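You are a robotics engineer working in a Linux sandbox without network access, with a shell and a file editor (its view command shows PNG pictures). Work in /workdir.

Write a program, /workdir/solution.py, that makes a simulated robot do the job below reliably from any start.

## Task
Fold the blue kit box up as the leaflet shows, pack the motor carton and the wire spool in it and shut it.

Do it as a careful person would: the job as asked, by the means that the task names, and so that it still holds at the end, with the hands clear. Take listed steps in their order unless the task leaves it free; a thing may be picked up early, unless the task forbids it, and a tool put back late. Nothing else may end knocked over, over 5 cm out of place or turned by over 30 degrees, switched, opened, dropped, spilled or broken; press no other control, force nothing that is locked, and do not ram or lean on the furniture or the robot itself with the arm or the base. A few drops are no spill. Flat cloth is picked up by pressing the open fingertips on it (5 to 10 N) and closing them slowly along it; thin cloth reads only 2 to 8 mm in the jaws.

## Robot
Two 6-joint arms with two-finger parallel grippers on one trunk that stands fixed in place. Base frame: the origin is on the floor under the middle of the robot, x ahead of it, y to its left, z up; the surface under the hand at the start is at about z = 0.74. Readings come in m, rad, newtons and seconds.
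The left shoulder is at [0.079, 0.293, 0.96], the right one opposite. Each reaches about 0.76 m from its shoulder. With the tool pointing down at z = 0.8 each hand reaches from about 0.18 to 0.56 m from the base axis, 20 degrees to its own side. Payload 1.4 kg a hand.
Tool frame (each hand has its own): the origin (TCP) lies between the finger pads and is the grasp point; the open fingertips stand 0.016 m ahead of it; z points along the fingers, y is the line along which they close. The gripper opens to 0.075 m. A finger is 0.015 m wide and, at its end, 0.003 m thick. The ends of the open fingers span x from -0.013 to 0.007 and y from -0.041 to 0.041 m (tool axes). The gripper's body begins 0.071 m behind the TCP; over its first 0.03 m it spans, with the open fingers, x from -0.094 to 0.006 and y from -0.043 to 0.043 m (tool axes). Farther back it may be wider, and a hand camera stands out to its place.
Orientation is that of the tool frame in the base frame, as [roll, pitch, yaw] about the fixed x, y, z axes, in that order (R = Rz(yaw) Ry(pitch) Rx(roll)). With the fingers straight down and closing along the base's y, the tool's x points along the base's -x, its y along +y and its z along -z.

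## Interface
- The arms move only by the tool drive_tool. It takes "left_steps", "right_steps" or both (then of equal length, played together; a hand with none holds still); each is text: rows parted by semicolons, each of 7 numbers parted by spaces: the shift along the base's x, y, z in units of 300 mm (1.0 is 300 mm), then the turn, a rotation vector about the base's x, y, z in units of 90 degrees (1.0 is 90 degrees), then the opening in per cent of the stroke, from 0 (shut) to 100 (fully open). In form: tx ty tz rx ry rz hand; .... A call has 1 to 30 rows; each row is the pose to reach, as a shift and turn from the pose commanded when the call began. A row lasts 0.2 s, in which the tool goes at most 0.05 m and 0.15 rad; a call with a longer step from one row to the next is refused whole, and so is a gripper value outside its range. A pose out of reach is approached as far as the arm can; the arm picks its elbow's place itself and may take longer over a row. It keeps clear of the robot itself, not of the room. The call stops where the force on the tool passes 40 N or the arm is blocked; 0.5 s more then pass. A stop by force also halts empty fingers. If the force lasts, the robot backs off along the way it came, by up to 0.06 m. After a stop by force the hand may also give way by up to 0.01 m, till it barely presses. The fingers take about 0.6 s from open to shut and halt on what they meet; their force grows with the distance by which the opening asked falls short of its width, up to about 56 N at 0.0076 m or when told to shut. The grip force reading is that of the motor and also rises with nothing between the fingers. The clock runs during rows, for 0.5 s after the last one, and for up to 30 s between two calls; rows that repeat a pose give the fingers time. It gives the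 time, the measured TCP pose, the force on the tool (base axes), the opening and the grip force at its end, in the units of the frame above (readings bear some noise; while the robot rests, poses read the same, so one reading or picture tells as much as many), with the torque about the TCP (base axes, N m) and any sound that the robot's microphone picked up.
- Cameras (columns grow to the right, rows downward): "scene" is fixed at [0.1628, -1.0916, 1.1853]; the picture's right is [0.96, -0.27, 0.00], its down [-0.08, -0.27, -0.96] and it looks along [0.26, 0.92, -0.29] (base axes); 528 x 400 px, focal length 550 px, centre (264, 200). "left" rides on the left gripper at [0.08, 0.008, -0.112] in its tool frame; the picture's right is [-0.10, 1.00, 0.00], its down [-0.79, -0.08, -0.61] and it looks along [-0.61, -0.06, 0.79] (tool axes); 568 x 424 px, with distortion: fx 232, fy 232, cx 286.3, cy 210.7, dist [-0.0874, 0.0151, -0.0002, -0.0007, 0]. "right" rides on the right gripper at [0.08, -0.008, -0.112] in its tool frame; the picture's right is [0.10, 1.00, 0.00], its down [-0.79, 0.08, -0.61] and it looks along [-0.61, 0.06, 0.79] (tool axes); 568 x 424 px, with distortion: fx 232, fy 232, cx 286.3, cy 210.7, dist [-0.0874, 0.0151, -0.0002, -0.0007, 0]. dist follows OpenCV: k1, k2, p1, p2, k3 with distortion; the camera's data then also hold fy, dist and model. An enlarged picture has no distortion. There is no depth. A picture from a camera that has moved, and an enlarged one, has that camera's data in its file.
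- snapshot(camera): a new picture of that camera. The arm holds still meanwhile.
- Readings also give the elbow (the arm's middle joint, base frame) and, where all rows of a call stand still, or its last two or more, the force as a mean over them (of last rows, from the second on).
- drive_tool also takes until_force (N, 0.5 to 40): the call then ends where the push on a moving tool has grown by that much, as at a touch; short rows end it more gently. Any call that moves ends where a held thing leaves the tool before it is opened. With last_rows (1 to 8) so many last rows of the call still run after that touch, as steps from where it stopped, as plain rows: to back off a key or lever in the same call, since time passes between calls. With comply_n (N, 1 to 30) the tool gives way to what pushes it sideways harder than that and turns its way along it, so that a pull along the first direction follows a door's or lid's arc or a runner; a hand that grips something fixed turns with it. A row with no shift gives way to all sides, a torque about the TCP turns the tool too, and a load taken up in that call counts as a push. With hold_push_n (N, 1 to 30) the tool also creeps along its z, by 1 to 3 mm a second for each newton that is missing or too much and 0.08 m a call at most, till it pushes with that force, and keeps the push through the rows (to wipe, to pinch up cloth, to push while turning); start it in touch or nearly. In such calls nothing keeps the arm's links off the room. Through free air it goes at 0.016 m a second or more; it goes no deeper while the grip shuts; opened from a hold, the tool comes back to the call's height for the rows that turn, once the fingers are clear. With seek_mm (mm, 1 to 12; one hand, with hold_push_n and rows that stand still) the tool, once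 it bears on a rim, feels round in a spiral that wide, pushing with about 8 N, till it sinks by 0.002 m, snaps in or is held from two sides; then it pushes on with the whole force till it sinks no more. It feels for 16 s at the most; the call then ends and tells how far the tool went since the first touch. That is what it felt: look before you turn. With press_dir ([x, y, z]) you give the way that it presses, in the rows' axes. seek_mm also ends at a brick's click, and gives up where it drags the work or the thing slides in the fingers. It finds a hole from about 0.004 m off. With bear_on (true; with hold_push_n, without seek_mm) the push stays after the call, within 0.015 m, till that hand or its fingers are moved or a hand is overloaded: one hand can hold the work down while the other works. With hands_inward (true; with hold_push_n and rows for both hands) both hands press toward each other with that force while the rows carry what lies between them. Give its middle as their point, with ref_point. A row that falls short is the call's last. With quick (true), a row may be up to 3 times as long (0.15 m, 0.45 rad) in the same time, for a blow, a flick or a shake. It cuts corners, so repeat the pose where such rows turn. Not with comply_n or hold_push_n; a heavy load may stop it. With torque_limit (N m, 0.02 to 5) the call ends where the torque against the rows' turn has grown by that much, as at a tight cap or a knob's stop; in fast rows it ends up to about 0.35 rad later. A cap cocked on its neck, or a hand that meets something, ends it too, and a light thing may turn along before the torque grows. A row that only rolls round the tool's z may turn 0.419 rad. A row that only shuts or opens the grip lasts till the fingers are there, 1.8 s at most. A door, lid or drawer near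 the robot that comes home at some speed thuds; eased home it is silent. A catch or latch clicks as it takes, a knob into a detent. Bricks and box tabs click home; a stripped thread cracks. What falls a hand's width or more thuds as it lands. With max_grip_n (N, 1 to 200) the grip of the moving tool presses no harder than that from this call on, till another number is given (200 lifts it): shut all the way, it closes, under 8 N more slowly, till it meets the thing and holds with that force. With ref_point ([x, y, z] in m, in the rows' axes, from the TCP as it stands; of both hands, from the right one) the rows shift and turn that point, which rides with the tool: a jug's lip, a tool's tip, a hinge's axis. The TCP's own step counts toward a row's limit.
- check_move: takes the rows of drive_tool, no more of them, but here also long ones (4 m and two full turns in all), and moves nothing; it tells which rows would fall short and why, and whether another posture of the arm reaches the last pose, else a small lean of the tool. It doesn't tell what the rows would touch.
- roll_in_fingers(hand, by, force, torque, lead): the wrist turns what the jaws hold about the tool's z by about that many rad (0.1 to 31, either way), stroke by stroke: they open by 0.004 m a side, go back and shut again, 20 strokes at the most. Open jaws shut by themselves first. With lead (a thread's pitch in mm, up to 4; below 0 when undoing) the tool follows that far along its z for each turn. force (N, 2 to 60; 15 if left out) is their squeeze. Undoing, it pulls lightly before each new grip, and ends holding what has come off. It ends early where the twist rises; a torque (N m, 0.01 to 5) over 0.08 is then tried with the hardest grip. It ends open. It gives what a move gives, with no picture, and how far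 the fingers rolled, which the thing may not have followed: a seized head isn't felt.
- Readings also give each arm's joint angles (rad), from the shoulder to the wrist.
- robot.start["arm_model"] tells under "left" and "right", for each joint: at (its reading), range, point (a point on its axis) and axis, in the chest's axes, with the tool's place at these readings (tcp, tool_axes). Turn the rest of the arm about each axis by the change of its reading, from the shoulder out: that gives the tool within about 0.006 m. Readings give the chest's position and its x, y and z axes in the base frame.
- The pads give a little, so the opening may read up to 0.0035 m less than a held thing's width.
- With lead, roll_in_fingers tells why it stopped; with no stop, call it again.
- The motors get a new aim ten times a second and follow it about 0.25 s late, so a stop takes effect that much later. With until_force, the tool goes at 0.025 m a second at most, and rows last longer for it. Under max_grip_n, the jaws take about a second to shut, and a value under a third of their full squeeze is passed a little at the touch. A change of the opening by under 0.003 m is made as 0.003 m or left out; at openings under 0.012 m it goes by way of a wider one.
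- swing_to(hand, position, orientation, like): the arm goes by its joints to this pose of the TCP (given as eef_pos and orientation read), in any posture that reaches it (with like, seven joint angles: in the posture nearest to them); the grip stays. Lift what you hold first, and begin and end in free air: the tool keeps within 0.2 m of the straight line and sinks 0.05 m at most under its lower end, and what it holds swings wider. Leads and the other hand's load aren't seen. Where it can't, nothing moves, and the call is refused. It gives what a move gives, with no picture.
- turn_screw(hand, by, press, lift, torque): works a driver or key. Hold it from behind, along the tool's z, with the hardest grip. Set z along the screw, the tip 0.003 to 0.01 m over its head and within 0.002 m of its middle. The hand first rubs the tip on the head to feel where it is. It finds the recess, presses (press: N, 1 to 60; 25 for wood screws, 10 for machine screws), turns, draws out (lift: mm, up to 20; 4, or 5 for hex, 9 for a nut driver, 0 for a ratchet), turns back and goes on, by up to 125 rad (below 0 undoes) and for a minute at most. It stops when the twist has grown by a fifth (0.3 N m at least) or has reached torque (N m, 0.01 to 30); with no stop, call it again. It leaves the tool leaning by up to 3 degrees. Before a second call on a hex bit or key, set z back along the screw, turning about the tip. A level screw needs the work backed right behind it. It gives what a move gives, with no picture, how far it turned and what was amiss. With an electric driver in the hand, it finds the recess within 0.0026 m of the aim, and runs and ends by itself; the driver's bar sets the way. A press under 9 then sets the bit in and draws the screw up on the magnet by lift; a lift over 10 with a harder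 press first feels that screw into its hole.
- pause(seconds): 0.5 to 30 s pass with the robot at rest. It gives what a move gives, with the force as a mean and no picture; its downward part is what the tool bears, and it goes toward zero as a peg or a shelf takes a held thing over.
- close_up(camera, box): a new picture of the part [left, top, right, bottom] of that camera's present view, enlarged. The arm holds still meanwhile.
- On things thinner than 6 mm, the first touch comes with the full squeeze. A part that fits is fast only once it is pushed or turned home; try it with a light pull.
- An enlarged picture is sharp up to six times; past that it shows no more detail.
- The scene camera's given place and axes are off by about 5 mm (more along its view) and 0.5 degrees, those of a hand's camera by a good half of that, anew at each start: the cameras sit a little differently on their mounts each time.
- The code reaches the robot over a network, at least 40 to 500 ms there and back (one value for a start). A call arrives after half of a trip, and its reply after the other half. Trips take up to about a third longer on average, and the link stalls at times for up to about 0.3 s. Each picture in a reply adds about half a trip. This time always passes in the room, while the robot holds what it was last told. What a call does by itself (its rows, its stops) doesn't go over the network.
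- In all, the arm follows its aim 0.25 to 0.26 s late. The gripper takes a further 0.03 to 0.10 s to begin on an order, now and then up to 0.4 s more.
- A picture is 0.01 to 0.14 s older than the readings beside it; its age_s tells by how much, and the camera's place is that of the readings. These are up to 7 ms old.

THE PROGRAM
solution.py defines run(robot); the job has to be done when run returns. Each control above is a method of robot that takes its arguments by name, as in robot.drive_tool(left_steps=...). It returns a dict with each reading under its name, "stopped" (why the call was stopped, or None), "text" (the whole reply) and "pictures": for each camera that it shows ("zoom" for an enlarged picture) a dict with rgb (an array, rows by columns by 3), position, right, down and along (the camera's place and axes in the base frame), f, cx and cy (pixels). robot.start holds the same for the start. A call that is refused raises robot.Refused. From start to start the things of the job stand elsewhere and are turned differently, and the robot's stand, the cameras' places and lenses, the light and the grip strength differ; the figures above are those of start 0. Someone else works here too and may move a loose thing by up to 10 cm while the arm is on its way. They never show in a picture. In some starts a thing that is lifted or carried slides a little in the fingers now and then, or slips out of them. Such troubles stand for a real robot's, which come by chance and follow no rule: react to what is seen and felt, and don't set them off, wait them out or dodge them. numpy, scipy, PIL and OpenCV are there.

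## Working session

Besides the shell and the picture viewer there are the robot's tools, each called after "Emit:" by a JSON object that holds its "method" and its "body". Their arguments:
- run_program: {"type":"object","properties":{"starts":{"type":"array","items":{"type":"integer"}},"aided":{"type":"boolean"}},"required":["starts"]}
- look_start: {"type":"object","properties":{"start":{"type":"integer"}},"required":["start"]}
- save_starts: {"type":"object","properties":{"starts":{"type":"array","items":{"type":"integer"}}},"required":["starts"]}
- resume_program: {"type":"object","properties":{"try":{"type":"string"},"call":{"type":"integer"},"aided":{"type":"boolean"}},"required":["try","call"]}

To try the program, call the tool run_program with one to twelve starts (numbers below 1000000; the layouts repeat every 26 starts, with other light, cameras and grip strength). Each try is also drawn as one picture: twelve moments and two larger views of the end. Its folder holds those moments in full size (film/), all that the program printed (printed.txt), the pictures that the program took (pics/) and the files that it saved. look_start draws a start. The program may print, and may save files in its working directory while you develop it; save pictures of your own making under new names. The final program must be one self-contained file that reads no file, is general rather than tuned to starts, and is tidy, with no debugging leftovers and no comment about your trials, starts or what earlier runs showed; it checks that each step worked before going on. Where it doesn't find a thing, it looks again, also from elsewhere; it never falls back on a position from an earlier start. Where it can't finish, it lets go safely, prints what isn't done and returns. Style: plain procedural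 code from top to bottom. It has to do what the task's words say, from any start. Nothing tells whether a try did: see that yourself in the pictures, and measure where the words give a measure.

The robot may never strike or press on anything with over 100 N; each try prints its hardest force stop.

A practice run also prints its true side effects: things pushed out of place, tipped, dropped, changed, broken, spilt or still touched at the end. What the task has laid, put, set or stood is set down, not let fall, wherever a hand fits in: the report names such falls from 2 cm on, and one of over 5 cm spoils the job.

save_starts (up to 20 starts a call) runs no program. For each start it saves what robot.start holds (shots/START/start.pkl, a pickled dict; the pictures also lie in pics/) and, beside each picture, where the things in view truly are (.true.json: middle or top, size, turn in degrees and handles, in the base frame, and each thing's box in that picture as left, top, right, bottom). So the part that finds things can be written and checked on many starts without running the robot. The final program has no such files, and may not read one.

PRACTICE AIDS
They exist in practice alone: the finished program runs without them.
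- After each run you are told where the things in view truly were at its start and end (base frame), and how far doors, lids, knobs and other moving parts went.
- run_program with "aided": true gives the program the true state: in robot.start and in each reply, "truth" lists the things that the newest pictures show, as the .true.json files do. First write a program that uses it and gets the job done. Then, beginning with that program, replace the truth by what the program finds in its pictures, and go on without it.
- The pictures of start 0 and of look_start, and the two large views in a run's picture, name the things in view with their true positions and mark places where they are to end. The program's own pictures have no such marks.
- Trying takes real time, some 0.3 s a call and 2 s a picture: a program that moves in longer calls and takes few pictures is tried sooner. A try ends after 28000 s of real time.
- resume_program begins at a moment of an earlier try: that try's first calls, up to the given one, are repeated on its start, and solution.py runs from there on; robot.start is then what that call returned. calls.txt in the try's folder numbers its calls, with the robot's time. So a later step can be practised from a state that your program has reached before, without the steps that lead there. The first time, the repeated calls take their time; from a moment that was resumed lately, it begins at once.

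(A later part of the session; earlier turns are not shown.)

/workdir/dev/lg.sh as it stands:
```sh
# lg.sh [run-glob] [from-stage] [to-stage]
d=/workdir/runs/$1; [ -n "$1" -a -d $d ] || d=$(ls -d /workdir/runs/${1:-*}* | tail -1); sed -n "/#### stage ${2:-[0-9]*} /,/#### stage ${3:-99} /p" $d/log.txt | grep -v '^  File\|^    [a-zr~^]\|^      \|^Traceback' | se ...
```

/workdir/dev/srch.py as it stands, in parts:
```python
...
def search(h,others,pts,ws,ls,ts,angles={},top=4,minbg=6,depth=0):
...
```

Emit:
{"method": "run_program", "body": {"starts": [1,2,3,5,8,11,13,15], "aided": true}}

```text
start 1: the program ran to its end; ended at 1331 s after 654 calls; force stops 0; side effects: none; picture: runs/090_start1/film.png
truly, at the start (base frame, m): blue kit box middle [0.402, 0.103, 0.741], turned -92.0 degrees; motor carton middle [0.411, 0.32, 0.754], turned 168.0 degrees; blue kit box inside top [0.404, 0.103, 0.743], turned -92.0 degrees; wire spool middle [0.464, -0.167, 0.753], turned -125.0 degrees; blue kit box left front ear middle [0.305, 0.213, 0.741], turned to -0.0 degrees (shut 90.0, open 0.0); blue kit box left side middle [0.405, 0.211, 0.741], turned to 0.0 degrees (shut 90.0, open 0.0); blue kit box front wall middle [0.304, 0.105, 0.741], turned to -0.0 degrees (shut 90.0, open 0.0); blue kit box wall top middle [0.279, 0.106, 0.741], turned to -0.0 degrees (shut 90.0, open 0.0); blue kit box inner wall middle [0.254, 0.107, 0.741], turned to -0.0 degrees (shut 90.0, open 0.0); blue kit box left back ear middle [0.503, 0.208, 0.741], turned to 0.0 degrees (shut 90.0, open 0.0); blue kit box back wall middle [0.5, 0.1, 0.741], turned to -0.0 degrees (shut 90.0, open 0.0); blue kit box right front ear middle [0.299, -0.002, 0.741],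 turned to -0.0 degrees (shut 90.0, open 0.0); blue kit box right side middle [0.399, -0.006, 0.741], turned to 0.0 degrees (shut 90.0, open 0.0); blue kit box left lid wing middle [0.599, 0.195, 0.741], turned to 0.0 degrees (shut 90.0, open 0.0); blue kit box right back ear middle [0.497, -0.008, 0.741], turned to 0.0 degrees (shut 90.0, open 0.0); blue kit box lid middle [0.593, 0.097, 0.741], turned to 0.0 degrees (shut 90.0, open 0.0)
truly, at the end (base frame, m): blue kit box middle [0.433, -0.045, 0.741], turned 13.0 degrees; motor carton middle [0.398, -0.04, 0.757], turned -167.0 degrees; blue kit box inside top [0.433, -0.044, 0.743], turned 13.0 degrees; wire spool middle [0.468, -0.043, 0.756], turned -129.0 degrees; blue kit box wall top middle [0.45, -0.117, 0.785], turned to 86.1 degrees (shut 90.0, open 0.0); blue kit box front wall middle [0.45, -0.12, 0.763], turned to 89.3 degrees (shut 90.0, open 0.0); blue kit box inner wall middle [0.449, -0.113, 0.764], turned to 92.9 degrees (shut 90.0, open 0.0); blue kit box left side middle [0.349, -0.065, 0.763], turned to 90.3 degrees (shut 90.0, open 0.0); blue kit box lid middle [0.412, 0.046, 0.846], turned to 47.2 degrees (shut 90.0, open 0.0); blue kit box lid flap middle [0.418, 0.019, 0.917], turned to 79.9 degrees (shut 90.0, open 0.0); blue kit box left lid wing middle [0.335, 0.011, 0.846], turned to 88.3 degrees (shut 90.0, open 0.0); blue kit box right lid wing middle [0.496, 0.048, 0.846], turned to 89.3 degrees (shut 90.0, open 0.0); blue kit box back wall middle [0.413, 0.043, 0.758], turned to 50.9 degrees (shut 90.0, open 0.0); blue kit box left back ear middle [0.356, 0.012, 0.763], turned to 89.7 degrees (shut 90.0, open 0.0); blue kit box right back ear middle [0.477, 0.041, 0.763], turned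 to 88.3 degrees (shut 90.0, open 0.0); blue kit box right side middle [0.518, -0.026, 0.763], turned to 89.5 degrees (shut 90.0, open 0.0)
truly, parts that move: blue kit box left front ear turns from 90 (shut) to 0 (open) degrees: -0 at the start, -19.5 to 156 on the way, 89.5 at the end; blue kit box left side turns from 90 (shut) to 0 (open) degrees: 0 at the start, -0.1 to 143.1 on the way, 90.3 at the end; blue kit box front wall turns from 90 (shut) to 0 (open) degrees: -0 at the start, -0 to 90.8 on the way, 89.3 at the end; blue kit box wall top turns from 90 (shut) to 0 (open) degrees: -0 at the start, -0 to 94.4 on the way, 86.1 at the end; blue kit box inner wall turns from 90 (shut) to 0 (open) degrees: -0 at the start, -0 to 125 on the way, 92.9 at the end; blue kit box left back ear turns from 90 (shut) to 0 (open) degrees: 0 at the start, -19.5 to 163.7 on the way, 89.7 at the end; blue kit box back wall turns from 90 (shut) to 0 (open) degrees: -0 at the start, -1.2 to 90.7 on the way, 50.9 at the end; blue kit box right front ear turns from 90 (shut) to 0 (open) degrees: -0 at the start, -29 to 157.4 on the way, 89.5 at the end
FAILED stage 23 shut the lid call 654
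end 23 calls 654 retries ['23 x3']

start 2: the program ran to its end; ended at 1095 s after 604 calls; force stops 0; side effects: none; picture: runs/090_start2/film.png
truly, at the start (base frame, m): blue kit box middle [0.418, -0.084, 0.741], turned -60.0 degrees; motor carton middle [0.46, 0.253, 0.754], turned 131.0 degrees; blue kit box inside top [0.42, -0.084, 0.743], turned -60.0 degrees; wire spool middle [0.447, -0.269, 0.753], turned -72.0 degrees; blue kit box right front ear middle [0.385, -0.228, 0.741], turned to -0.0 degrees (shut 90.0, open 0.0); blue kit box front wall middle [0.333, -0.133, 0.741], turned to -0.0 degrees (shut 90.0, open 0.0); blue kit box wall top middle [0.311, -0.146, 0.741], turned to -0.0 degrees (shut 90.0, open 0.0); blue kit box inner wall middle [0.29, -0.158, 0.741], turned to 0.0 degrees (shut 90.0, open 0.0); blue kit box right side middle [0.472, -0.178, 0.741], turned to 0.0 degrees (shut 90.0, open 0.0); blue kit box left front ear middle [0.277, -0.041, 0.741], turned to -0.0 degrees (shut 90.0, open 0.0); blue kit box right back ear middle [0.557, -0.129, 0.741], turned to 0.0 degrees (shut 90.0, open 0.0); blue kit box back wall middle [0.503, -0.035, 0.741], turned to -0.0 degrees (shut 90.0, open 0.0); blue kit box left side middle [0.364, 0.009, 0.741], turned to 0.0 degrees (shut 90.0, open 0.0); blue kit box left back ear middle [0.449, 0.058, 0.741], turned to 0.0 degrees (shut 90.0, open 0.0); blue kit box right lid wing middle [0.635, -0.073, 0.741], turned to 0.0 degrees (shut 90.0, open 0.0); blue kit box lid middle [0.584, 0.011, 0.741], turned to 0.0 degrees (shut 90.0, open 0.0)
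truly, at the end (base frame, m): blue kit box middle [0.443, -0.058, 0.741], turned 13.0 degrees; motor carton middle [0.408, -0.056, 0.757], turned -166.0 degrees; blue kit box inside top [0.443, -0.056, 0.743], turned 13.0 degrees; wire spool middle [0.476, -0.055, 0.756], turned -62.0 degrees; blue kit box wall top middle [0.46, -0.13, 0.785], turned to 86.2 degrees (shut 90.0, open 0.0); blue kit box front wall middle [0.461, -0.133, 0.763], turned to 89.3 degrees (shut 90.0, open 0.0); blue kit box inner wall middle [0.459, -0.126, 0.764], turned to 92.9 degrees (shut 90.0, open 0.0); blue kit box lid flap middle [0.458, -0.122, 0.761], turned to 85.8 degrees (shut 90.0, open 0.0); blue kit box left side middle [0.359, -0.078, 0.763], turned to 90.0 degrees (shut 90.0, open 0.0); blue kit box left lid wing middle [0.362, -0.073, 0.765], turned to 88.1 degrees (shut 90.0, open 0.0); blue kit box lid middle [0.442, -0.052, 0.781], turned to 94.1 degrees (shut 90.0, open 0.0); blue kit box left back ear middle [0.366, -0.001, 0.763], turned to 89.5 degrees (shut 90.0, open 0.0); blue kit box back wall middle [0.425, 0.017, 0.763], turned to 88.6 degrees (shut 90.0, open 0.0); blue kit box right back ear middle [0.487, 0.028, 0.763], turned to 89.4 degrees (shut 90.0, open 0.0); blue kit box right lid wing middle [0.522, -0.035, 0.765], turned to 89.0 degrees (shut 90.0, open 0.0); blue kit box right side middle [0.527, -0.038, 0.763], turned to 89.5 degrees (shut 90.0, open 0.0)
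truly, parts that move: blue kit box right front ear turns from 90 (shut) to 0 (open) degrees: -0 at the start, -16.8 to 157.4 on the way, 89.5 at the end; blue kit box front wall turns from 90 (shut) to 0 (open) degrees: -0 at the start, -0.2 to 91.6 on the way, 89.3 at the end; blue kit box wall top turns from 90 (shut) to 0 (open) degrees: -0 at the start, -0 to 93.7 on the way, 86.2 at the end; blue kit box inner wall turns from 90 (shut) to 0 (open) degrees: 0 at the start, 0 to 127.5 on the way, 92.9 at the end; blue kit box right side turns from 90 (shut) to 0 (open) degrees: 0 at the start, -0.1 to 142.1 on the way, 89.5 at the end; blue kit box left front ear turns from 90 (shut) to 0 (open) degrees: -0 at the start, -19.4 to 157.4 on the way, 89.5 at the end; blue kit box right back ear turns from 90 (shut) to 0 (open) degrees: 0 at the start, -16.8 to 152.1 on the way, 89.4 at the end; blue kit box back wall turns from 90 (shut) to 0 (open) degrees: -0 at the start, -1.3 to 90.6 on the way, 88.6 at the end
end 24 calls 604 retries ['11 x2']

start 3: the program ran to its end; ended at 1073 s after 575 calls; force stops 0; side effects: none; picture: runs/090_start3/film.png
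truly, at the start (base frame, m): blue kit box middle [0.382, -0.135, 0.741], turned -82.0 degrees; motor carton middle [0.416, 0.169, 0.754], turned -121.0 degrees; blue kit box inside top [0.384, -0.135, 0.743], turned -82.0 degrees; wire spool middle [0.396, -0.321, 0.753], turned -82.0 degrees; blue kit box right front ear middle [0.299, -0.257, 0.741], turned to -0.0 degrees (shut 90.0, open 0.0); blue kit box right side middle [0.398, -0.242, 0.741], turned to 0.0 degrees (shut 90.0, open 0.0); blue kit box right back ear middle [0.495, -0.228, 0.741], turned to 0.0 degrees (shut 90.0, open 0.0); blue kit box front wall middle [0.285, -0.149, 0.741], turned to -0.0 degrees (shut 90.0, open 0.0); blue kit box wall top middle [0.26, -0.153, 0.741], turned to -0.0 degrees (shut 90.0, open 0.0); blue kit box inner wall middle [0.236, -0.157, 0.741], turned to 0.0 degrees (shut 90.0, open 0.0); blue kit box back wall middle [0.48, -0.121, 0.741], turned to -0.0 degrees (shut 90.0, open 0.0); blue kit box right lid wing middle [0.589, -0.204, 0.741], turned to 0.0 degrees (shut 90.0, open 0.0); blue kit box left front ear middle [0.267, -0.043, 0.741], turned to -0.0 degrees (shut 90.0, open 0.0); blue kit box left side middle [0.367, -0.028, 0.741], turned to 0.0 degrees (shut 90.0, open 0.0); blue kit box lid middle [0.572, -0.108, 0.741], turned to 0.0 degrees (shut 90.0, open 0.0); blue kit box left back ear middle [0.463, -0.014, 0.741], turned to 0.0 degrees (shut 90.0, open 0.0)
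truly, at the end (base frame, m): blue kit box middle [0.432, -0.063, 0.741], turned 13.0 degrees; motor carton middle [0.398, -0.062, 0.757], turned -167.0 degrees; blue kit box inside top [0.432, -0.062, 0.743], turned 13.0 degrees; wire spool middle [0.469, -0.059, 0.756], turned -63.0 degrees; blue kit box wall top middle [0.448, -0.135, 0.785], turned to 85.8 degrees (shut 90.0, open 0.0); blue kit box front wall middle [0.449, -0.138, 0.763], turned to 89.3 degrees (shut 90.0, open 0.0); blue kit box inner wall middle [0.447, -0.131, 0.764], turned to 93.2 degrees (shut 90.0, open 0.0); blue kit box lid flap middle [0.446, -0.127, 0.768], turned to 86.7 degrees (shut 90.0, open 0.0); blue kit box left side middle [0.348, -0.082, 0.763], turned to 90.3 degrees (shut 90.0, open 0.0); blue kit box left lid wing middle [0.351, -0.077, 0.768], turned to 89.3 degrees (shut 90.0, open 0.0); blue kit box lid middle [0.431, -0.056, 0.785], turned to 92.7 degrees (shut 90.0, open 0.0); blue kit box back wall middle [0.415, 0.012, 0.763], turned to 87.0 degrees (shut 90.0, open 0.0); blue kit box left back ear middle [0.355, -0.005, 0.763], turned to 89.5 degrees (shut 90.0, open 0.0); blue kit box right back ear middle [0.477, 0.022, 0.763], turned to 89.3 degrees (shut 90.0, open 0.0); blue kit box right lid wing middle [0.511, -0.041, 0.768], turned to 89.4 degrees (shut 90.0, open 0.0); blue kit box right side middle [0.517, -0.044, 0.763], turned to 89.5 degrees (shut 90.0, open 0.0)
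truly, parts that move: blue kit box right front ear turns from 90 (shut) to 0 (open) degrees: -0 at the start, -24.2 to 157.3 on the way, 89.5 at the end; blue kit box right side turns from 90 (shut) to 0 (open) degrees: 0 at the start, -0.1 to 144.9 on the way, 89.5 at the end; blue kit box right back ear turns from 90 (shut) to 0 (open) degrees: 0 at the start, -24.2 to 151.1 on the way, 89.3 at the end; blue kit box front wall turns from 90 (shut) to 0 (open) degrees: -0 at the start, -0 to 91.3 on the way, 89.3 at the end; blue kit box wall top turns from 90 (shut) to 0 (open) degrees: -0 at the start, -0 to 94.3 on the way, 85.8 at the end; blue kit box inner wall turns from 90 (shut) to 0 (open) degrees: 0 at the start, 0 to 126.6 on the way, 93.2 at the end; blue kit box back wall turns from 90 (shut) to 0 (open) degrees: -0 at the start, -1.2 to 90.6 on the way, 87 at the end; blue kit box right lid wing turns from 90 (shut) to 0 (open) degrees: 0 at the start, 0 to 152.8 on the way, 89.4 at the end
end 24 calls 575 retries []

start 5: the program ran to its end; ended at 1203 s after 625 calls; force stops 1, the hardest at 40 N; side effects: none; picture: runs/090_start5/film.png
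truly, at the start (base frame, m): blue kit box middle [0.44, 0.039, 0.741], turned -87.0 degrees; motor carton middle [0.413, 0.266, 0.754], turned 155.0 degrees; blue kit box inside top [0.442, 0.039, 0.743], turned -87.0 degrees; wire spool middle [0.433, -0.221, 0.753], turned -90.0 degrees; duster middle [0.692, 0.5, 0.76], its own corners [[0.741, 0.528, 0.746], [0.785, 0.455, 0.741], [0.693, 0.526, 0.78], [0.64, 0.577, 0.741]], 20% lying open; orange t-shirt middle [0.738, -0.401, 0.772], its own corners (two of the hem, then the upper outer ends) [[0.659, -0.406, 0.741], [0.731, -0.397, 0.741], [0.787, -0.499, 0.741], [0.683, -0.324, 0.741]], the middle of its top edge [0.822, -0.423, 0.745], 20% lying open
truly, at the end (base frame, m): blue kit box middle [0.433, -0.056, 0.741], turned 13.0 degrees; motor carton middle [0.4, -0.052, 0.757], turned -166.0 degrees; blue kit box inside top [0.432, -0.054, 0.743], turned 13.0 degrees; wire spool middle [0.468, -0.051, 0.756], turned -92.0 degrees; blue kit box wall top middle [0.449, -0.127, 0.785], turned to 86.7 degrees (shut 90.0, open 0.0); blue kit box front wall middle [0.45, -0.131, 0.763], turned to 89.3 degrees (shut 90.0, open 0.0); blue kit box lid flap middle [0.447, -0.119, 0.772], turned to 87.9 degrees (shut 90.0, open 0.0); blue kit box inner wall middle [0.449, -0.124, 0.764], turned to 92.3 degrees (shut 90.0, open 0.0); blue kit box left side middle [0.349, -0.076, 0.763], turned to 90.6 degrees (shut 90.0, open 0.0); blue kit box left lid wing middle [0.352, -0.071, 0.771], turned to 89.1 degrees (shut 90.0, open 0.0); blue kit box lid middle [0.431, -0.049, 0.787], turned to 91.1 degrees (shut 90.0, open 0.0); blue kit box back wall middle [0.415, 0.02, 0.763], turned to 86.9 degrees (shut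 90.0, open 0.0); blue kit box left back ear middle [0.355, 0.001, 0.763], turned to 89.4 degrees (shut 90.0, open 0.0); blue kit box right back ear middle [0.476, 0.03, 0.763], turned to 89.3 degrees (shut 90.0, open 0.0); blue kit box right lid wing middle [0.512, -0.033, 0.771], turned to 88.4 degrees (shut 90.0, open 0.0); blue kit box right side middle [0.517, -0.036, 0.763], turned to 89.7 degrees (shut 90.0, open 0.0)
truly, parts that move: blue kit box left front ear turns from 90 (shut) to 0 (open) degrees: -0 at the start, -25.8 to 156.7 on the way, 89.6 at the end; blue kit box left side turns from 90 (shut) to 0 (open) degrees: 0 at the start, -0.1 to 145.4 on the way, 90.6 at the end; blue kit box left back ear turns from 90 (shut) to 0 (open) degrees: 0 at the start, -25.8 to 163.6 on the way, 89.4 at the end; blue kit box front wall turns from 90 (shut) to 0 (open) degrees: -0 at the start, -0 to 91.4 on the way, 89.3 at the end; blue kit box wall top turns from 90 (shut) to 0 (open) degrees: -0 at the start, -0.1 to 94.9 on the way, 86.7 at the end; blue kit box inner wall turns from 90 (shut) to 0 (open) degrees: 0 at the start, 0 to 126.2 on the way, 92.3 at the end; blue kit box back wall turns from 90 (shut) to 0 (open) degrees: -0 at the start, -1.2 to 90.6 on the way, 86.9 at the end; blue kit box left lid wing turns from 90 (shut) to 0 (open) degrees: 0 at the start, 0 to 152.7 on the way, 89.1 at the end
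end 24 calls 625 retries []

start 8: the program ran to its end; ended at 1071 s after 598 calls; force stops 0; side effects: none; picture: runs/090_start8/film.png
truly, at the start (base frame, m): blue kit box middle [0.482, -0.099, 0.741], turned -141.0 degrees; motor carton middle [0.49, 0.163, 0.754], turned 26.0 degrees; blue kit box inside top [0.483, -0.101, 0.743], turned -141.0 degrees; wire spool middle [0.468, -0.373, 0.753], turned -86.0 degrees; blue kit box right lid wing middle [0.528, -0.312, 0.741], turned to 0.0 degrees (shut 90.0, open 0.0); duster middle [0.692, 0.35, 0.76], its own corners [[0.741, 0.378, 0.746], [0.785, 0.305, 0.741], [0.693, 0.376, 0.78], [0.64, 0.427, 0.741]], 20% lying open; blue kit box right back ear middle [0.46, -0.243, 0.741], turned to 0.0 degrees (shut 90.0, open 0.0)
truly, at the end (base frame, m): blue kit box middle [0.424, -0.06, 0.741], turned 12.0 degrees; motor carton middle [0.392, -0.055, 0.757], turned 13.0 degrees; blue kit box inside top [0.424, -0.058, 0.743], turned 12.0 degrees; blue kit box wall top middle [0.44, -0.132, 0.785], turned to 86.6 degrees (shut 90.0, open 0.0); blue kit box front wall middle [0.441, -0.135, 0.763], turned to 89.3 degrees (shut 90.0, open 0.0); blue kit box inner wall middle [0.439, -0.128, 0.764], turned to 92.5 degrees (shut 90.0, open 0.0); blue kit box lid flap middle [0.438, -0.123, 0.765], turned to 85.8 degrees (shut 90.0, open 0.0); blue kit box left side middle [0.34, -0.078, 0.763], turned to 90.4 degrees (shut 90.0, open 0.0); blue kit box left lid wing middle [0.343, -0.073, 0.767], turned to 88.2 degrees (shut 90.0, open 0.0); blue kit box lid middle [0.423, -0.053, 0.783], turned to 93.7 degrees (shut 90.0, open 0.0); blue kit box back wall middle [0.408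, 0.016, 0.763], turned to 87.1 degrees (shut 90.0, open 0.0); blue kit box left back ear middle [0.348, -0.001, 0.763], turned to 89.4 degrees (shut 90.0, open 0.0); blue kit box right back ear middle [0.469, 0.025, 0.763], turned to 89.3 degrees (shut 90.0, open 0.0); blue kit box right lid wing middle [0.504, -0.038, 0.767], turned to 88.1 degrees (shut 90.0, open 0.0); blue kit box right side middle [0.509, -0.041, 0.763], turned to 89.5 degrees (shut 90.0, open 0.0); duster middle [0.692, 0.35, 0.76], its own corners [[0.741, 0.378, 0.746], [0.785, 0.305, 0.741], [0.693, 0.376, 0.78], [0.64, 0.427, 0.741]], 20% lying open
truly, parts that move: blue kit box right lid wing turns from 90 (shut) to 0 (open) degrees: 0 at the start, 0 to 151 on the way, 88.1 at the end; blue kit box right back ear turns from 90 (shut) to 0 (open) degrees: 0 at the start, -27.1 to 148.6 on the way, 89.3 at the end; blue kit box inner wall turns from 90 (shut) to 0 (open) degrees: 0 at the start, 0 to 128 on the way, 92.5 at the end; blue kit box left front ear turns from 90 (shut) to 0 (open) degrees: -0 at the start, -22.5 to 157.4 on the way, 89.6 at the end; blue kit box wall top turns from 90 (shut) to 0 (open) degrees: -0 at the start, -0 to 94.8 on the way, 86.6 at the end; blue kit box front wall turns from 90 (shut) to 0 (open) degrees: -0 at the start, -0 to 90.9 on the way, 89.3 at the end; blue kit box right front ear turns from 90 (shut) to 0 (open) degrees: -0 at the start, -27.2 to 156 on the way, 89.5 at the end; blue kit box left side turns from 90 (shut) to 0 (open) degrees: 0 at the start, -0.1 to 144.2 on the way, 90.4 at the end
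end 24 calls 598 retries ['8 x2']

start 11: the program ran to its end; ended at 1062 s after 580 calls; force stops 0; side effects: none; picture: runs/090_start11/film.png
truly, at the start (base frame, m): blue kit box middle [0.44, 0.001, 0.741], turned -66.0 degrees; motor carton middle [0.39, 0.309, 0.754], turned 150.0 degrees; blue kit box inside top [0.441, 0.002, 0.743], turned -66.0 degrees; wire spool middle [0.384, -0.223, 0.753], turned -76.0 degrees; blue kit box right front ear middle [0.391, -0.138, 0.741], turned to -0.0 degrees (shut 90.0, open 0.0)
truly, at the end (base frame, m): blue kit box middle [0.438, -0.062, 0.741], turned 13.0 degrees; motor carton middle [0.403, -0.057, 0.757], turned -166.0 degrees; blue kit box inside top [0.438, -0.06, 0.743], turned 13.0 degrees; wire spool middle [0.475, -0.058, 0.756], turned -74.0 degrees; blue kit box wall top middle [0.455, -0.134, 0.785], turned to 86.4 degrees (shut 90.0, open 0.0); blue kit box front wall middle [0.456, -0.137, 0.763], turned to 89.3 degrees (shut 90.0, open 0.0); blue kit box inner wall middle [0.454, -0.13, 0.764], turned to 92.6 degrees (shut 90.0, open 0.0); blue kit box lid flap middle [0.453, -0.126, 0.765], turned to 85.6 degrees (shut 90.0, open 0.0); blue kit box left side middle [0.354, -0.082, 0.763], turned to 89.8 degrees (shut 90.0, open 0.0); blue kit box left lid wing middle [0.357, -0.077, 0.767], turned to 88.8 degrees (shut 90.0, open 0.0); blue kit box lid middle [0.436, -0.055, 0.783], turned to 93.9 degrees (shut 90.0, open 0.0); blue kit box left back ear middle [0.361, -0.005, 0.763], turned to 89.6 degrees (shut 90.0, open 0.0); blue kit box back wall middle [0.42, 0.013, 0.763], turned to 87.1 degrees (shut 90.0, open 0.0); blue kit box right lid wing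 middle [0.517, -0.039, 0.767], turned to 89.9 degrees (shut 90.0, open 0.0); blue kit box right back ear middle [0.482, 0.024, 0.763], turned to 89.3 degrees (shut 90.0, open 0.0); blue kit box right side middle [0.522, -0.042, 0.763], turned to 89.5 degrees (shut 90.0, open 0.0)
truly, parts that move: blue kit box right front ear turns from 90 (shut) to 0 (open) degrees: -0 at the start, -21.6 to 157 on the way, 89.5 at the end; blue kit box left side turns from 90 (shut) to 0 (open) degrees: 0 at the start, -0.1 to 142.8 on the way, 89.8 at the end; blue kit box left back ear turns from 90 (shut) to 0 (open) degrees: 0 at the start, -18.4 to 163.1 on the way, 89.6 at the end; blue kit box left front ear turns from 90 (shut) to 0 (open) degrees: -0 at the start, -18.5 to 156.7 on the way, 89.5 at the end; blue kit box left lid wing turns from 90 (shut) to 0 (open) degrees: 0 at the start, 0 to 152.5 on the way, 88.8 at the end; blue kit box back wall turns from 90 (shut) to 0 (open) degrees: -0 at the start, -1.3 to 90.6 on the way, 87.1 at the end; blue kit box front wall turns from 90 (shut) to 0 (open) degrees: -0 at the start, -0 to 91.3 on the way, 89.3 at the end; blue kit box wall top turns from 90 (shut) to 0 (open) degrees: -0 at the start, -0 to 94.8 on the way, 86.4 at the end
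end 24 calls 580 retries []

start 13: the program ran to its end; ended at 1011 s after 564 calls; force stops 0; side effects: none; picture: runs/090_start13/film.png
truly, at the start (base frame, m): blue kit box middle [0.426, -0.116, 0.741], turned -117.0 degrees; motor carton middle [0.396, 0.232, 0.754], turned -7.0 degrees; blue kit box inside top [0.428, -0.117, 0.743], turned -117.0 degrees; wire spool middle [0.369, -0.322, 0.753], turned -99.0 degrees; blue kit box right side middle [0.378, -0.213, 0.741], turned to 0.0 degrees (shut 90.0, open 0.0); blue kit box right front ear middle [0.288, -0.167, 0.741], turned to -0.0 degrees (shut 90.0, open 0.0); blue kit box inner wall middle [0.294, -0.05, 0.741], turned to 0.0 degrees (shut 90.0, open 0.0); blue kit box wall top middle [0.316, -0.061, 0.741], turned to -0.0 degrees (shut 90.0, open 0.0); blue kit box left front ear middle [0.385, 0.026, 0.741], turned to -0.0 degrees (shut 90.0, open 0.0); blue kit box front wall middle [0.338, -0.072, 0.741], turned to -0.0 degrees (shut 90.0, open 0.0); blue kit box right back ear middle [0.465, -0.256, 0.741], turned to 0.0 degrees (shut 90.0, open 0.0); blue kit box back wall middle [0.514, -0.16, 0.741], turned to -0.0 degrees (shut 90.0, open 0.0); blue kit box left side middle [0.475, -0.019, 0.741], turned to 0.0 degrees (shut 90.0, open 0.0); blue kit box right lid wing middle [0.555, -0.291, 0.741], turned to 0.0 degrees (shut 90.0, open 0.0); blue kit box lid middle [0.597, -0.202, 0.741], turned to 0.0 degrees (shut 90.0, open 0.0); blue kit box left back ear middle [0.562, -0.063, 0.741], turned to 0.0 degrees (shut 90.0, open 0.0)
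truly, at the end (base frame, m): blue kit box middle [0.429, -0.056, 0.741], turned 13.0 degrees; motor carton middle [0.398, -0.053, 0.757], turned 12.0 degrees; blue kit box inside top [0.429, -0.054, 0.743], turned 13.0 degrees; wire spool middle [0.463, -0.053, 0.756], turned -85.0 degrees; blue kit box wall top middle [0.446, -0.128, 0.785], turned to 86.4 degrees (shut 90.0, open 0.0); blue kit box front wall middle [0.447, -0.131, 0.763], turned to 89.3 degrees (shut 90.0, open 0.0); blue kit box lid flap middle [0.444, -0.119, 0.77], turned to 87.2 degrees (shut 90.0, open 0.0); blue kit box inner wall middle [0.445, -0.124, 0.764], turned to 92.6 degrees (shut 90.0, open 0.0); blue kit box left side middle [0.346, -0.076, 0.763], turned to 90.9 degrees (shut 90.0, open 0.0); blue kit box left lid wing middle [0.348, -0.071, 0.769], turned to 88.8 degrees (shut 90.0, open 0.0); blue kit box lid middle [0.428, -0.049, 0.786], turned to 92.1 degrees (shut 90.0, open 0.0); blue kit box back wall middle [0.412, 0.02, 0.763], turned to 87.0 degrees (shut 90.0, open 0.0); blue kit box left back ear middle [0.353, 0.002, 0.762], turned to 89.5 degrees (shut 90.0, open 0.0); blue kit box right back ear middle [0.473, 0.03, 0.763], turned to 89.3 degrees (shut 90.0, open 0.0); blue kit box right lid wing middle [0.509, -0.033, 0.769], turned to 87.4 degrees (shut 90.0, open 0.0); blue kit box right side middle [0.514, -0.036, 0.763], turned to 89.4 degrees (shut 90.0, open 0.0)
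truly, parts that move: blue kit box right side turns from 90 (shut) to 0 (open) degrees: 0 at the start, -0.1 to 142.8 on the way, 89.4 at the end; blue kit box right front ear turns from 90 (shut) to 0 (open) degrees: -0 at the start, -18.6 to 156.9 on the way, 89.5 at the end; blue kit box inner wall turns from 90 (shut) to 0 (open) degrees: 0 at the start, 0 to 124.2 on the way, 92.6 at the end; blue kit box wall top turns from 90 (shut) to 0 (open) degrees: -0 at the start, -0 to 94.4 on the way, 86.4 at the end; blue kit box left front ear turns from 90 (shut) to 0 (open) degrees: -0 at the start, -28 to 156.8 on the way, 89.6 at the end; blue kit box front wall turns from 90 (shut) to 0 (open) degrees: -0 at the start, -0 to 91.1 on the way, 89.3 at the end; blue kit box right back ear turns from 90 (shut) to 0 (open) degrees: 0 at the start, -18.6 to 144 on the way, 89.3 at the end; blue kit box back wall turns from 90 (shut) to 0 (open) degrees: -0 at the start, -1.2 to 90.6 on the way, 87 at the end
end 24 calls 564 retries []

start 15: the program ran to its end; ended at 1160 s after 602 calls; force stops 0; side effects: none; picture: runs/090_start15/film.png
truly, at the start (base frame, m): blue kit box middle [0.453, 0.041, 0.741], turned -35.0 degrees; motor carton middle [0.408, 0.286, 0.754], turned 135.0 degrees; blue kit box inside top [0.454, 0.042, 0.743], turned -35.0 degrees; wire spool middle [0.408, -0.208, 0.753], turned -125.0 degrees; blue kit box inner wall middle [0.368, -0.08, 0.741], turned to 0.0 degrees (shut 90.0, open 0.0); blue kit box wall top middle [0.382, -0.06, 0.741], turned to -0.0 degrees (shut 90.0, open 0.0); blue kit box left back ear middle [0.421, 0.183, 0.741], turned to 0.0 degrees (shut 90.0, open 0.0); blue kit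 box front wall middle [0.396, -0.04, 0.741], turned to -0.0 degrees (shut 90.0, open 0.0); blue kit box left side middle [0.365, 0.103, 0.741], turned to 0.0 degrees (shut 90.0, open 0.0); blue kit box left front ear middle [0.307, 0.021, 0.741], turned to -0.0 degrees (shut 90.0, open 0.0); blue kit box right front ear middle [0.483, -0.104, 0.741], turned to -0.0 degrees (shut 90.0, open 0.0); blue kit box left lid wing middle [0.485, 0.256, 0.741], turned to 0.0 degrees (shut 90.0, open 0.0); blue kit box back wall middle [0.51, 0.121, 0.741], turned to -0.0 degrees (shut 90.0, open 0.0); blue kit box lid middle [0.563, 0.197, 0.741], turned to 0.0 degrees (shut 90.0, open 0.0); blue kit box right side middle [0.541, -0.022, 0.741], turned to 0.0 degrees (shut 90.0, open 0.0); blue kit box right back ear middle [0.597, 0.058, 0.741], turned to 0.0 degrees (shut 90.0, open 0.0)
truly, at the end (base frame, m): blue kit box middle [0.439, -0.058, 0.741], turned 13.0 degrees; motor carton middle [0.407, -0.058, 0.757], turned -167.0 degrees; blue kit box inside top [0.438, -0.056, 0.743], turned 13.0 degrees; wire spool middle [0.478, -0.049, 0.756], turned -110.0 degrees; blue kit box wall top middle [0.456, -0.13, 0.785], turned to 86.4 degrees (shut 90.0, open 0.0); blue kit box front wall middle [0.457, -0.133, 0.763], turned to 89.3 degrees (shut 90.0, open 0.0); blue kit box inner wall middle [0.455, -0.126, 0.764], turned to 92.6 degrees (shut 90.0, open 0.0); blue kit box lid flap middle [0.454, -0.121, 0.763], turned to 85.0 degrees (shut 90.0, open 0.0); blue kit box left side middle [0.355, -0.078, 0.763], turned to 90.2 degrees (shut 90.0, open 0.0); blue kit box left lid wing middle [0.358, -0.072, 0.766], turned to 89.1 degrees (shut 90.0, open 0.0); blue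 kit box lid middle [0.437, -0.051, 0.782], turned to 94.6 degrees (shut 90.0, open 0.0); blue kit box left back ear middle [0.362, -0.001, 0.763], turned to 89.4 degrees (shut 90.0, open 0.0); blue kit box back wall middle [0.421, 0.018, 0.763], turned to 87.2 degrees (shut 90.0, open 0.0); blue kit box right lid wing middle [0.518, -0.034, 0.766], turned to 89.4 degrees (shut 90.0, open 0.0); blue kit box right back ear middle [0.482, 0.028, 0.763], turned to 89.3 degrees (shut 90.0, open 0.0); blue kit box right side middle [0.523, -0.038, 0.763], turned to 89.6 degrees (shut 90.0, open 0.0)
truly, parts that move: blue kit box inner wall turns from 90 (shut) to 0 (open) degrees: 0 at the start, 0 to 126.9 on the way, 92.6 at the end; blue kit box wall top turns from 90 (shut) to 0 (open) degrees: -0 at the start, -0 to 93.9 on the way, 86.4 at the end; blue kit box left back ear turns from 90 (shut) to 0 (open) degrees: 0 at the start, -16.3 to 163.3 on the way, 89.4 at the end; blue kit box front wall turns from 90 (shut) to 0 (open) degrees: -0 at the start, -0 to 91.7 on the way, 89.3 at the end; blue kit box left side turns from 90 (shut) to 0 (open) degrees: 0 at the start, -0.2 to 142 on the way, 90.2 at the end; blue kit box left front ear turns from 90 (shut) to 0 (open) degrees: -0 at the start, -16.3 to 157.1 on the way, 89.5 at the end; blue kit box right front ear turns from 90 (shut) to 0 (open) degrees: -0 at the start, -18.1 to 157.3 on the way, 89.5 at the end; blue kit box left lid wing turns from 90 (shut) to 0 (open) degrees: 0 at the start, 0 to 152.6 on the way, 89.1 at the end
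end 24 calls 602 retries []
```

```bash
cd /workdir; sh dev/lg.sh 090_start1 23 | sed -n '18,200p' | grep -v travel | cut -c1-140 | awk 'NR<52 || /again|LOOK/ || / l -[34] 10 4| l -4 10 84/'
```

```text
 557 r -85 10 6 > -86 8 9 F-1,-1,0 g0  
 558 r -85 10 6 > -86 10 6 b1,2,-3 F-0,-1,0 g0  
 560 l 247 10 21 > 249 11 20 F1,-2,-1 g0  
 561 l 79 10 132 > 83 11 133 F1,0,0 g0 box(-7,-1,-0,t0) bk=78 lid=10 
 562 l -4 10 84 > 4 10 86 F5,2,1 g0 box(-7,-1,-0,t0) bk=91 lid=58 
 563 r -120 10 100 > -118 11 103 F0,1,0 g0 box(-2,-1,-0,t0) beR=91 
 564 l 5 10 81 > 6 10 83 F-5,-6,1 g0 box(-3,-1,-0,t0) lid=61 
 565 r -71 10 111 > -71 10 108 F-1,-1,-1 g0 box(-3,-1,-0,t0) 
 566 r -68 10 100 > -69 10 102 F-1,-0,1 g0 box(-3,-1,-0,t0) 
 567 r -63 10 95 > -64 9 97 F-1,-1,3 g0 box(-3,-1,-0,t0) 
 568 r -58 10 92 > -62 9 95 F-3,-5,1 g0 box(-3,-1,-0,t0) bk=89 lid=64 flap=87 
 569 r -58 10 92 > -58 10 89 b4,1,-3 F-2,-5,0 g0 box(2,-1,-1,t0) lid=66 flap=90 
 570 l 4 10 78 > 6 10 81 F5,4,0 g0 box(3,-1,-1,t0) 
 570 r -60 10 82 > -57 11 85 b4,1,-3 F-1,-1,1 g0 box(3,-1,-1,t0) 
 571 l 3 10 77 > 5 10 78 b0,0,-3 F1,0,1 g0 box(3,-1,-1,t0) bk=87 lid=71 
 571 r -60 10 80 > -59 12 78 b2,1,-5 F0,3,0 g0 box(3,-1,-1,t0) 
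 572 l 2 10 74 > 3 10 75 b0,0,-4 F1,1,0 g0 box(3,-1,-1,t0) lid=73 
 572 r -62 10 73 > -61 11 71 b1,-1,-4 F1,3,2 g0 box(3,-1,-1,t0) 
 573 l 1 10 70 > 1 9 70 b0,0,-5 F1,-1,-0 g0 box(3,-1,-1,t0) lid=76 
 573 r -63 10 65 > -63 9 65 b1,-1,-3 F-0,1,1 g0 box(3,-1,-1,t0) 
 574 l -1 10 65 > 1 10 67 b0,0,-4 F4,2,2 g0 box(3,-1,-1,t0) lid=78 
 574 r -64 10 55 > -65 7 57 b0,-0,-3 F-1,1,1 g0 box(3,-1,-1,t0) 
 575 l -2 10 62 > 0 10 67 b0,0,-6 F0,0,5 g0 box(3,-1,-1,t0) 
 575 r -65 10 54 > -64 11 53 b1,1,-4 F1,4,1 g0 box(3,-1,-1,t0) 
 576 l -2 10 62 > 0 10 67 b0,0,-10 F3,2,4 g0 box(3,-1,-1,t0) 
 576 r -65 10 54 > -65 11 53 b1,1,-3 F1,1,0 g0 box(3,-1,-1,t0) 
 577 l -2 10 62 > -0 10 67 b0,0,-14 F-1,-1,5 g0 box(3,-1,-1,t0) 
 577 r -65 10 54 > -65 11 53 b1,1,-3 F-2,-0,1 g0 box(3,-1,-1,t0) 
 578 l -2 10 62 > -1 10 66 b0,0,-18 F2,-1,8 g0 box(3,-1,-1,t0) bk=90 lid=76 flap=92 
 578 r -65 10 54 > -65 11 53 b0,0,-3 F-1,-1,0 g0 box(3,-1,-1,t0) 
 579 r -120 11 113 > -117 11 112 F-1,-4,-1 g0 box(3,-1,-1,t0) 
 580 l 213 10 223 > 212 11 220 F-1,0,-2 g0 box(2,-1,-1,t0) lid=45 flap=80 
LOOK 583 r 241/0.79 ok [431.9 -54.2 102.9] err [-0.4 0.7 0.6] bk 52/50 lid 43/45 cpu1.8
 585 l 367 22 160 > 367 23 157 F1,0,-2 g0  
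 586 r -215 155 157 > -214 156 155 F0,-1,-1 g0  
#### again 23 call 586
LOOK 588 r 246/0.81 ok [431.6 -54. 102.9] err [-0.6 1. 0.6] bk 52/50 cpu1.2
 590 r -93 10 14 > -95 7 17 F-1,2,1 g0  beR=89 
 591 r -85 10 6 > -86 9 9 F0,2,1 g0  
 592 r -85 10 6 > -86 8 7 b1,1,-2 F-0,-0,0 g0  
 593 r -85 10 6 > -85 11 5 b1,2,-3 F-1,-1,-0 g0  
 595 l 247 10 21 > 249 10 20 F-1,-1,-3 g0  
 596 l 79 10 132 > 82 11 133 F1,-1,1 g0  bk=54 lid=49 
 597 l -4 10 84 > -2 11 88 F-1,-1,1 g0  bk=85 lid=67 
 598 r -120 10 100 > -118 10 102 F3,6,1 g0 box(3,-0,-1,t0) 
 599 l 5 10 81 > 3 11 81 F-2,-1,1 g0 box(3,-0,-1,t0) lid=72 
 600 r -73 10 105 > -75 10 102 F-1,-3,0 g0 box(3,-0,-1,t0) 
 601 r -70 10 95 > -70 10 94 F-0,-3,0 g0 box(3,-0,-1,t0) 
 602 r -65 10 90 > -66 10 88 F-1,0,1 g0 box(3,-0,-1,t0) 
 603 r -59 10 87 > -60 11 84 F-0,2,0 g0 box(3,-0,-1,t0) 
 604 l 2 10 75 > 3 11 80 F2,0,1 g0 box(3,1,-1,t0) beL=93 
LOOK 617 r 248/0.81 ok [431.7 -52.7 103. ] err [0.4 0.3 0.7] bk 52/51 lid 45/47 cpu1.8
#### again 23 call 620
LOOK 622 r 256/0.83 ok [430.9 -52.8 103.1] err [-0.4 0.2 0.8] bk 52/51 cpu1.1
 630 l -4 10 84 > -2 10 87 F3,2,1 g0  bk=84 lid=69 
LOOK 651 r 246/0.81 ok [430.4 -50.5 102.9] err [0.2 0.5 0.6] bk 52/51 lid 45/47 cpu1.9
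```

```bash
cd /workdir; cat > dev/tk.py <<'E'
import sys,glob,re
for d in sorted(sum((glob.glob('runs/%s*'%p) for p in sys.argv[1:]),[])):
    t=open(d+'/log.txt').read()
    if '#### stage 23' not in t: continue
    t=t[t.index('#### stage 23'):]; out=[]; A={}; on=False; box=0
    for l in t.split('\n'):
        A.update(re.findall(r'(\w+)=(-?\d+)',l)); m=re.search(r'box\((-?\d+)',l)
        if m: box=m.group(1)
        if 'again' in l: out.append('\n      ')
        if re.search(r' r -120 10 100',l): on=True
        elif on and re.search(r' r -1[12]\d ',l): on=False
        if on and re.match(r'\s+\d+ r',l): out.append('%s:%d/%s'%(box,int(A.get('bk',0))+int(A.get('lid',0))-90,A.get('flap','-')))
    print(d[5:],' '.join(out))
E
python dev/tk.py 088 089 090
```

```text
088_start7 -2:58/- -4:61/- -4:61/- -4:61/84 -4:61/89 -3:64/100 -3:62/104 -3:62/106 -3:65/106 -3:68/106 -2:73/98 -1:77/94 -1:80/90
089_start6 -2:59/- -3:63/- -3:63/- -3:63/- -2:63/86 -1:63/97 -1:63/102 -1:63/106 -1:65/106 -1:68/106 -0:71/104 -0:74/101 1:77/95 1:80/91
090_start1 -2:59/- -3:62/- -3:62/- -3:62/- -3:63/87 2:65/90 3:65/90 3:68/90 3:70/90 3:73/90 3:75/90 3:75/90 3:75/90 3:75/90 3:76/92 
       3:62/80 3:67/80 3:67/80 3:67/80 3:67/80 3:67/80 3:70/80 4:73/80 5:75/82 5:75/82 5:75/82 5:75/82 5:77/84 5:75/84 
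       2:63/80 3:67/80 3:67/80 3:67/80 3:67/80 3:67/80 4:67/82 4:70/82 6:73/80 6:74/80 6:76/80 6:76/80 6:76/80 6:76/80 5:76/80
090_start11 -3:59/- -4:62/- -4:62/- -4:62/- -4:62/- -4:62/85 -3:65/93 -3:63/99 -3:63/102 -3:66/102 -3:66/102 -2:72/102 -2:75/99 -1:79/96 -1:79/94
090_start13 -1:60/- -3:64/- -3:64/- -3:64/- -3:64/- -2:64/89 -2:65/97 -2:65/104 -2:65/107 -2:65/107 -2:66/107 -2:68/104 -1:71/101 1:74/97 1:77/95 1:80/95
090_start15 -5:57/- -6:61/- -6:61/- -6:61/85 -5:63/90 -3:63/97 -3:63/101 -3:65/101 -3:70/101 -3:73/99 -3:77/99 -3:81/94
090_start2 -2:58/- -3:62/- -3:62/- -3:62/84 -2:63/91 -2:60/98 -2:62/102 -2:62/102 -2:67/102 -2:70/102 -2:75/99 -2:79/99 -2:81/95
090_start3 -2:58/- -3:62/- -3:62/- -3:62/- -3:65/86 -2:63/94 -2:63/98 -2:68/98 -1:70/98 -1:74/98 -1:77/98 0:80/94
090_start5 -3:58/- -4:62/- -4:62/- -4:62/- -3:62/84 -1:63/90 0:63/95 0:63/99 0:66/99 0:67/99 0:71/99 1:75/95 1:79/91 1:79/91
090_start8 -2:60/- -4:63/- -4:63/- -4:63/- -4:64/- -3:63/91 -3:64/94 -3:65/100 -3:65/100 -2:69/100 -2:72/100 -1:74/98 0:77/95 0:79/93 0:81/91
```

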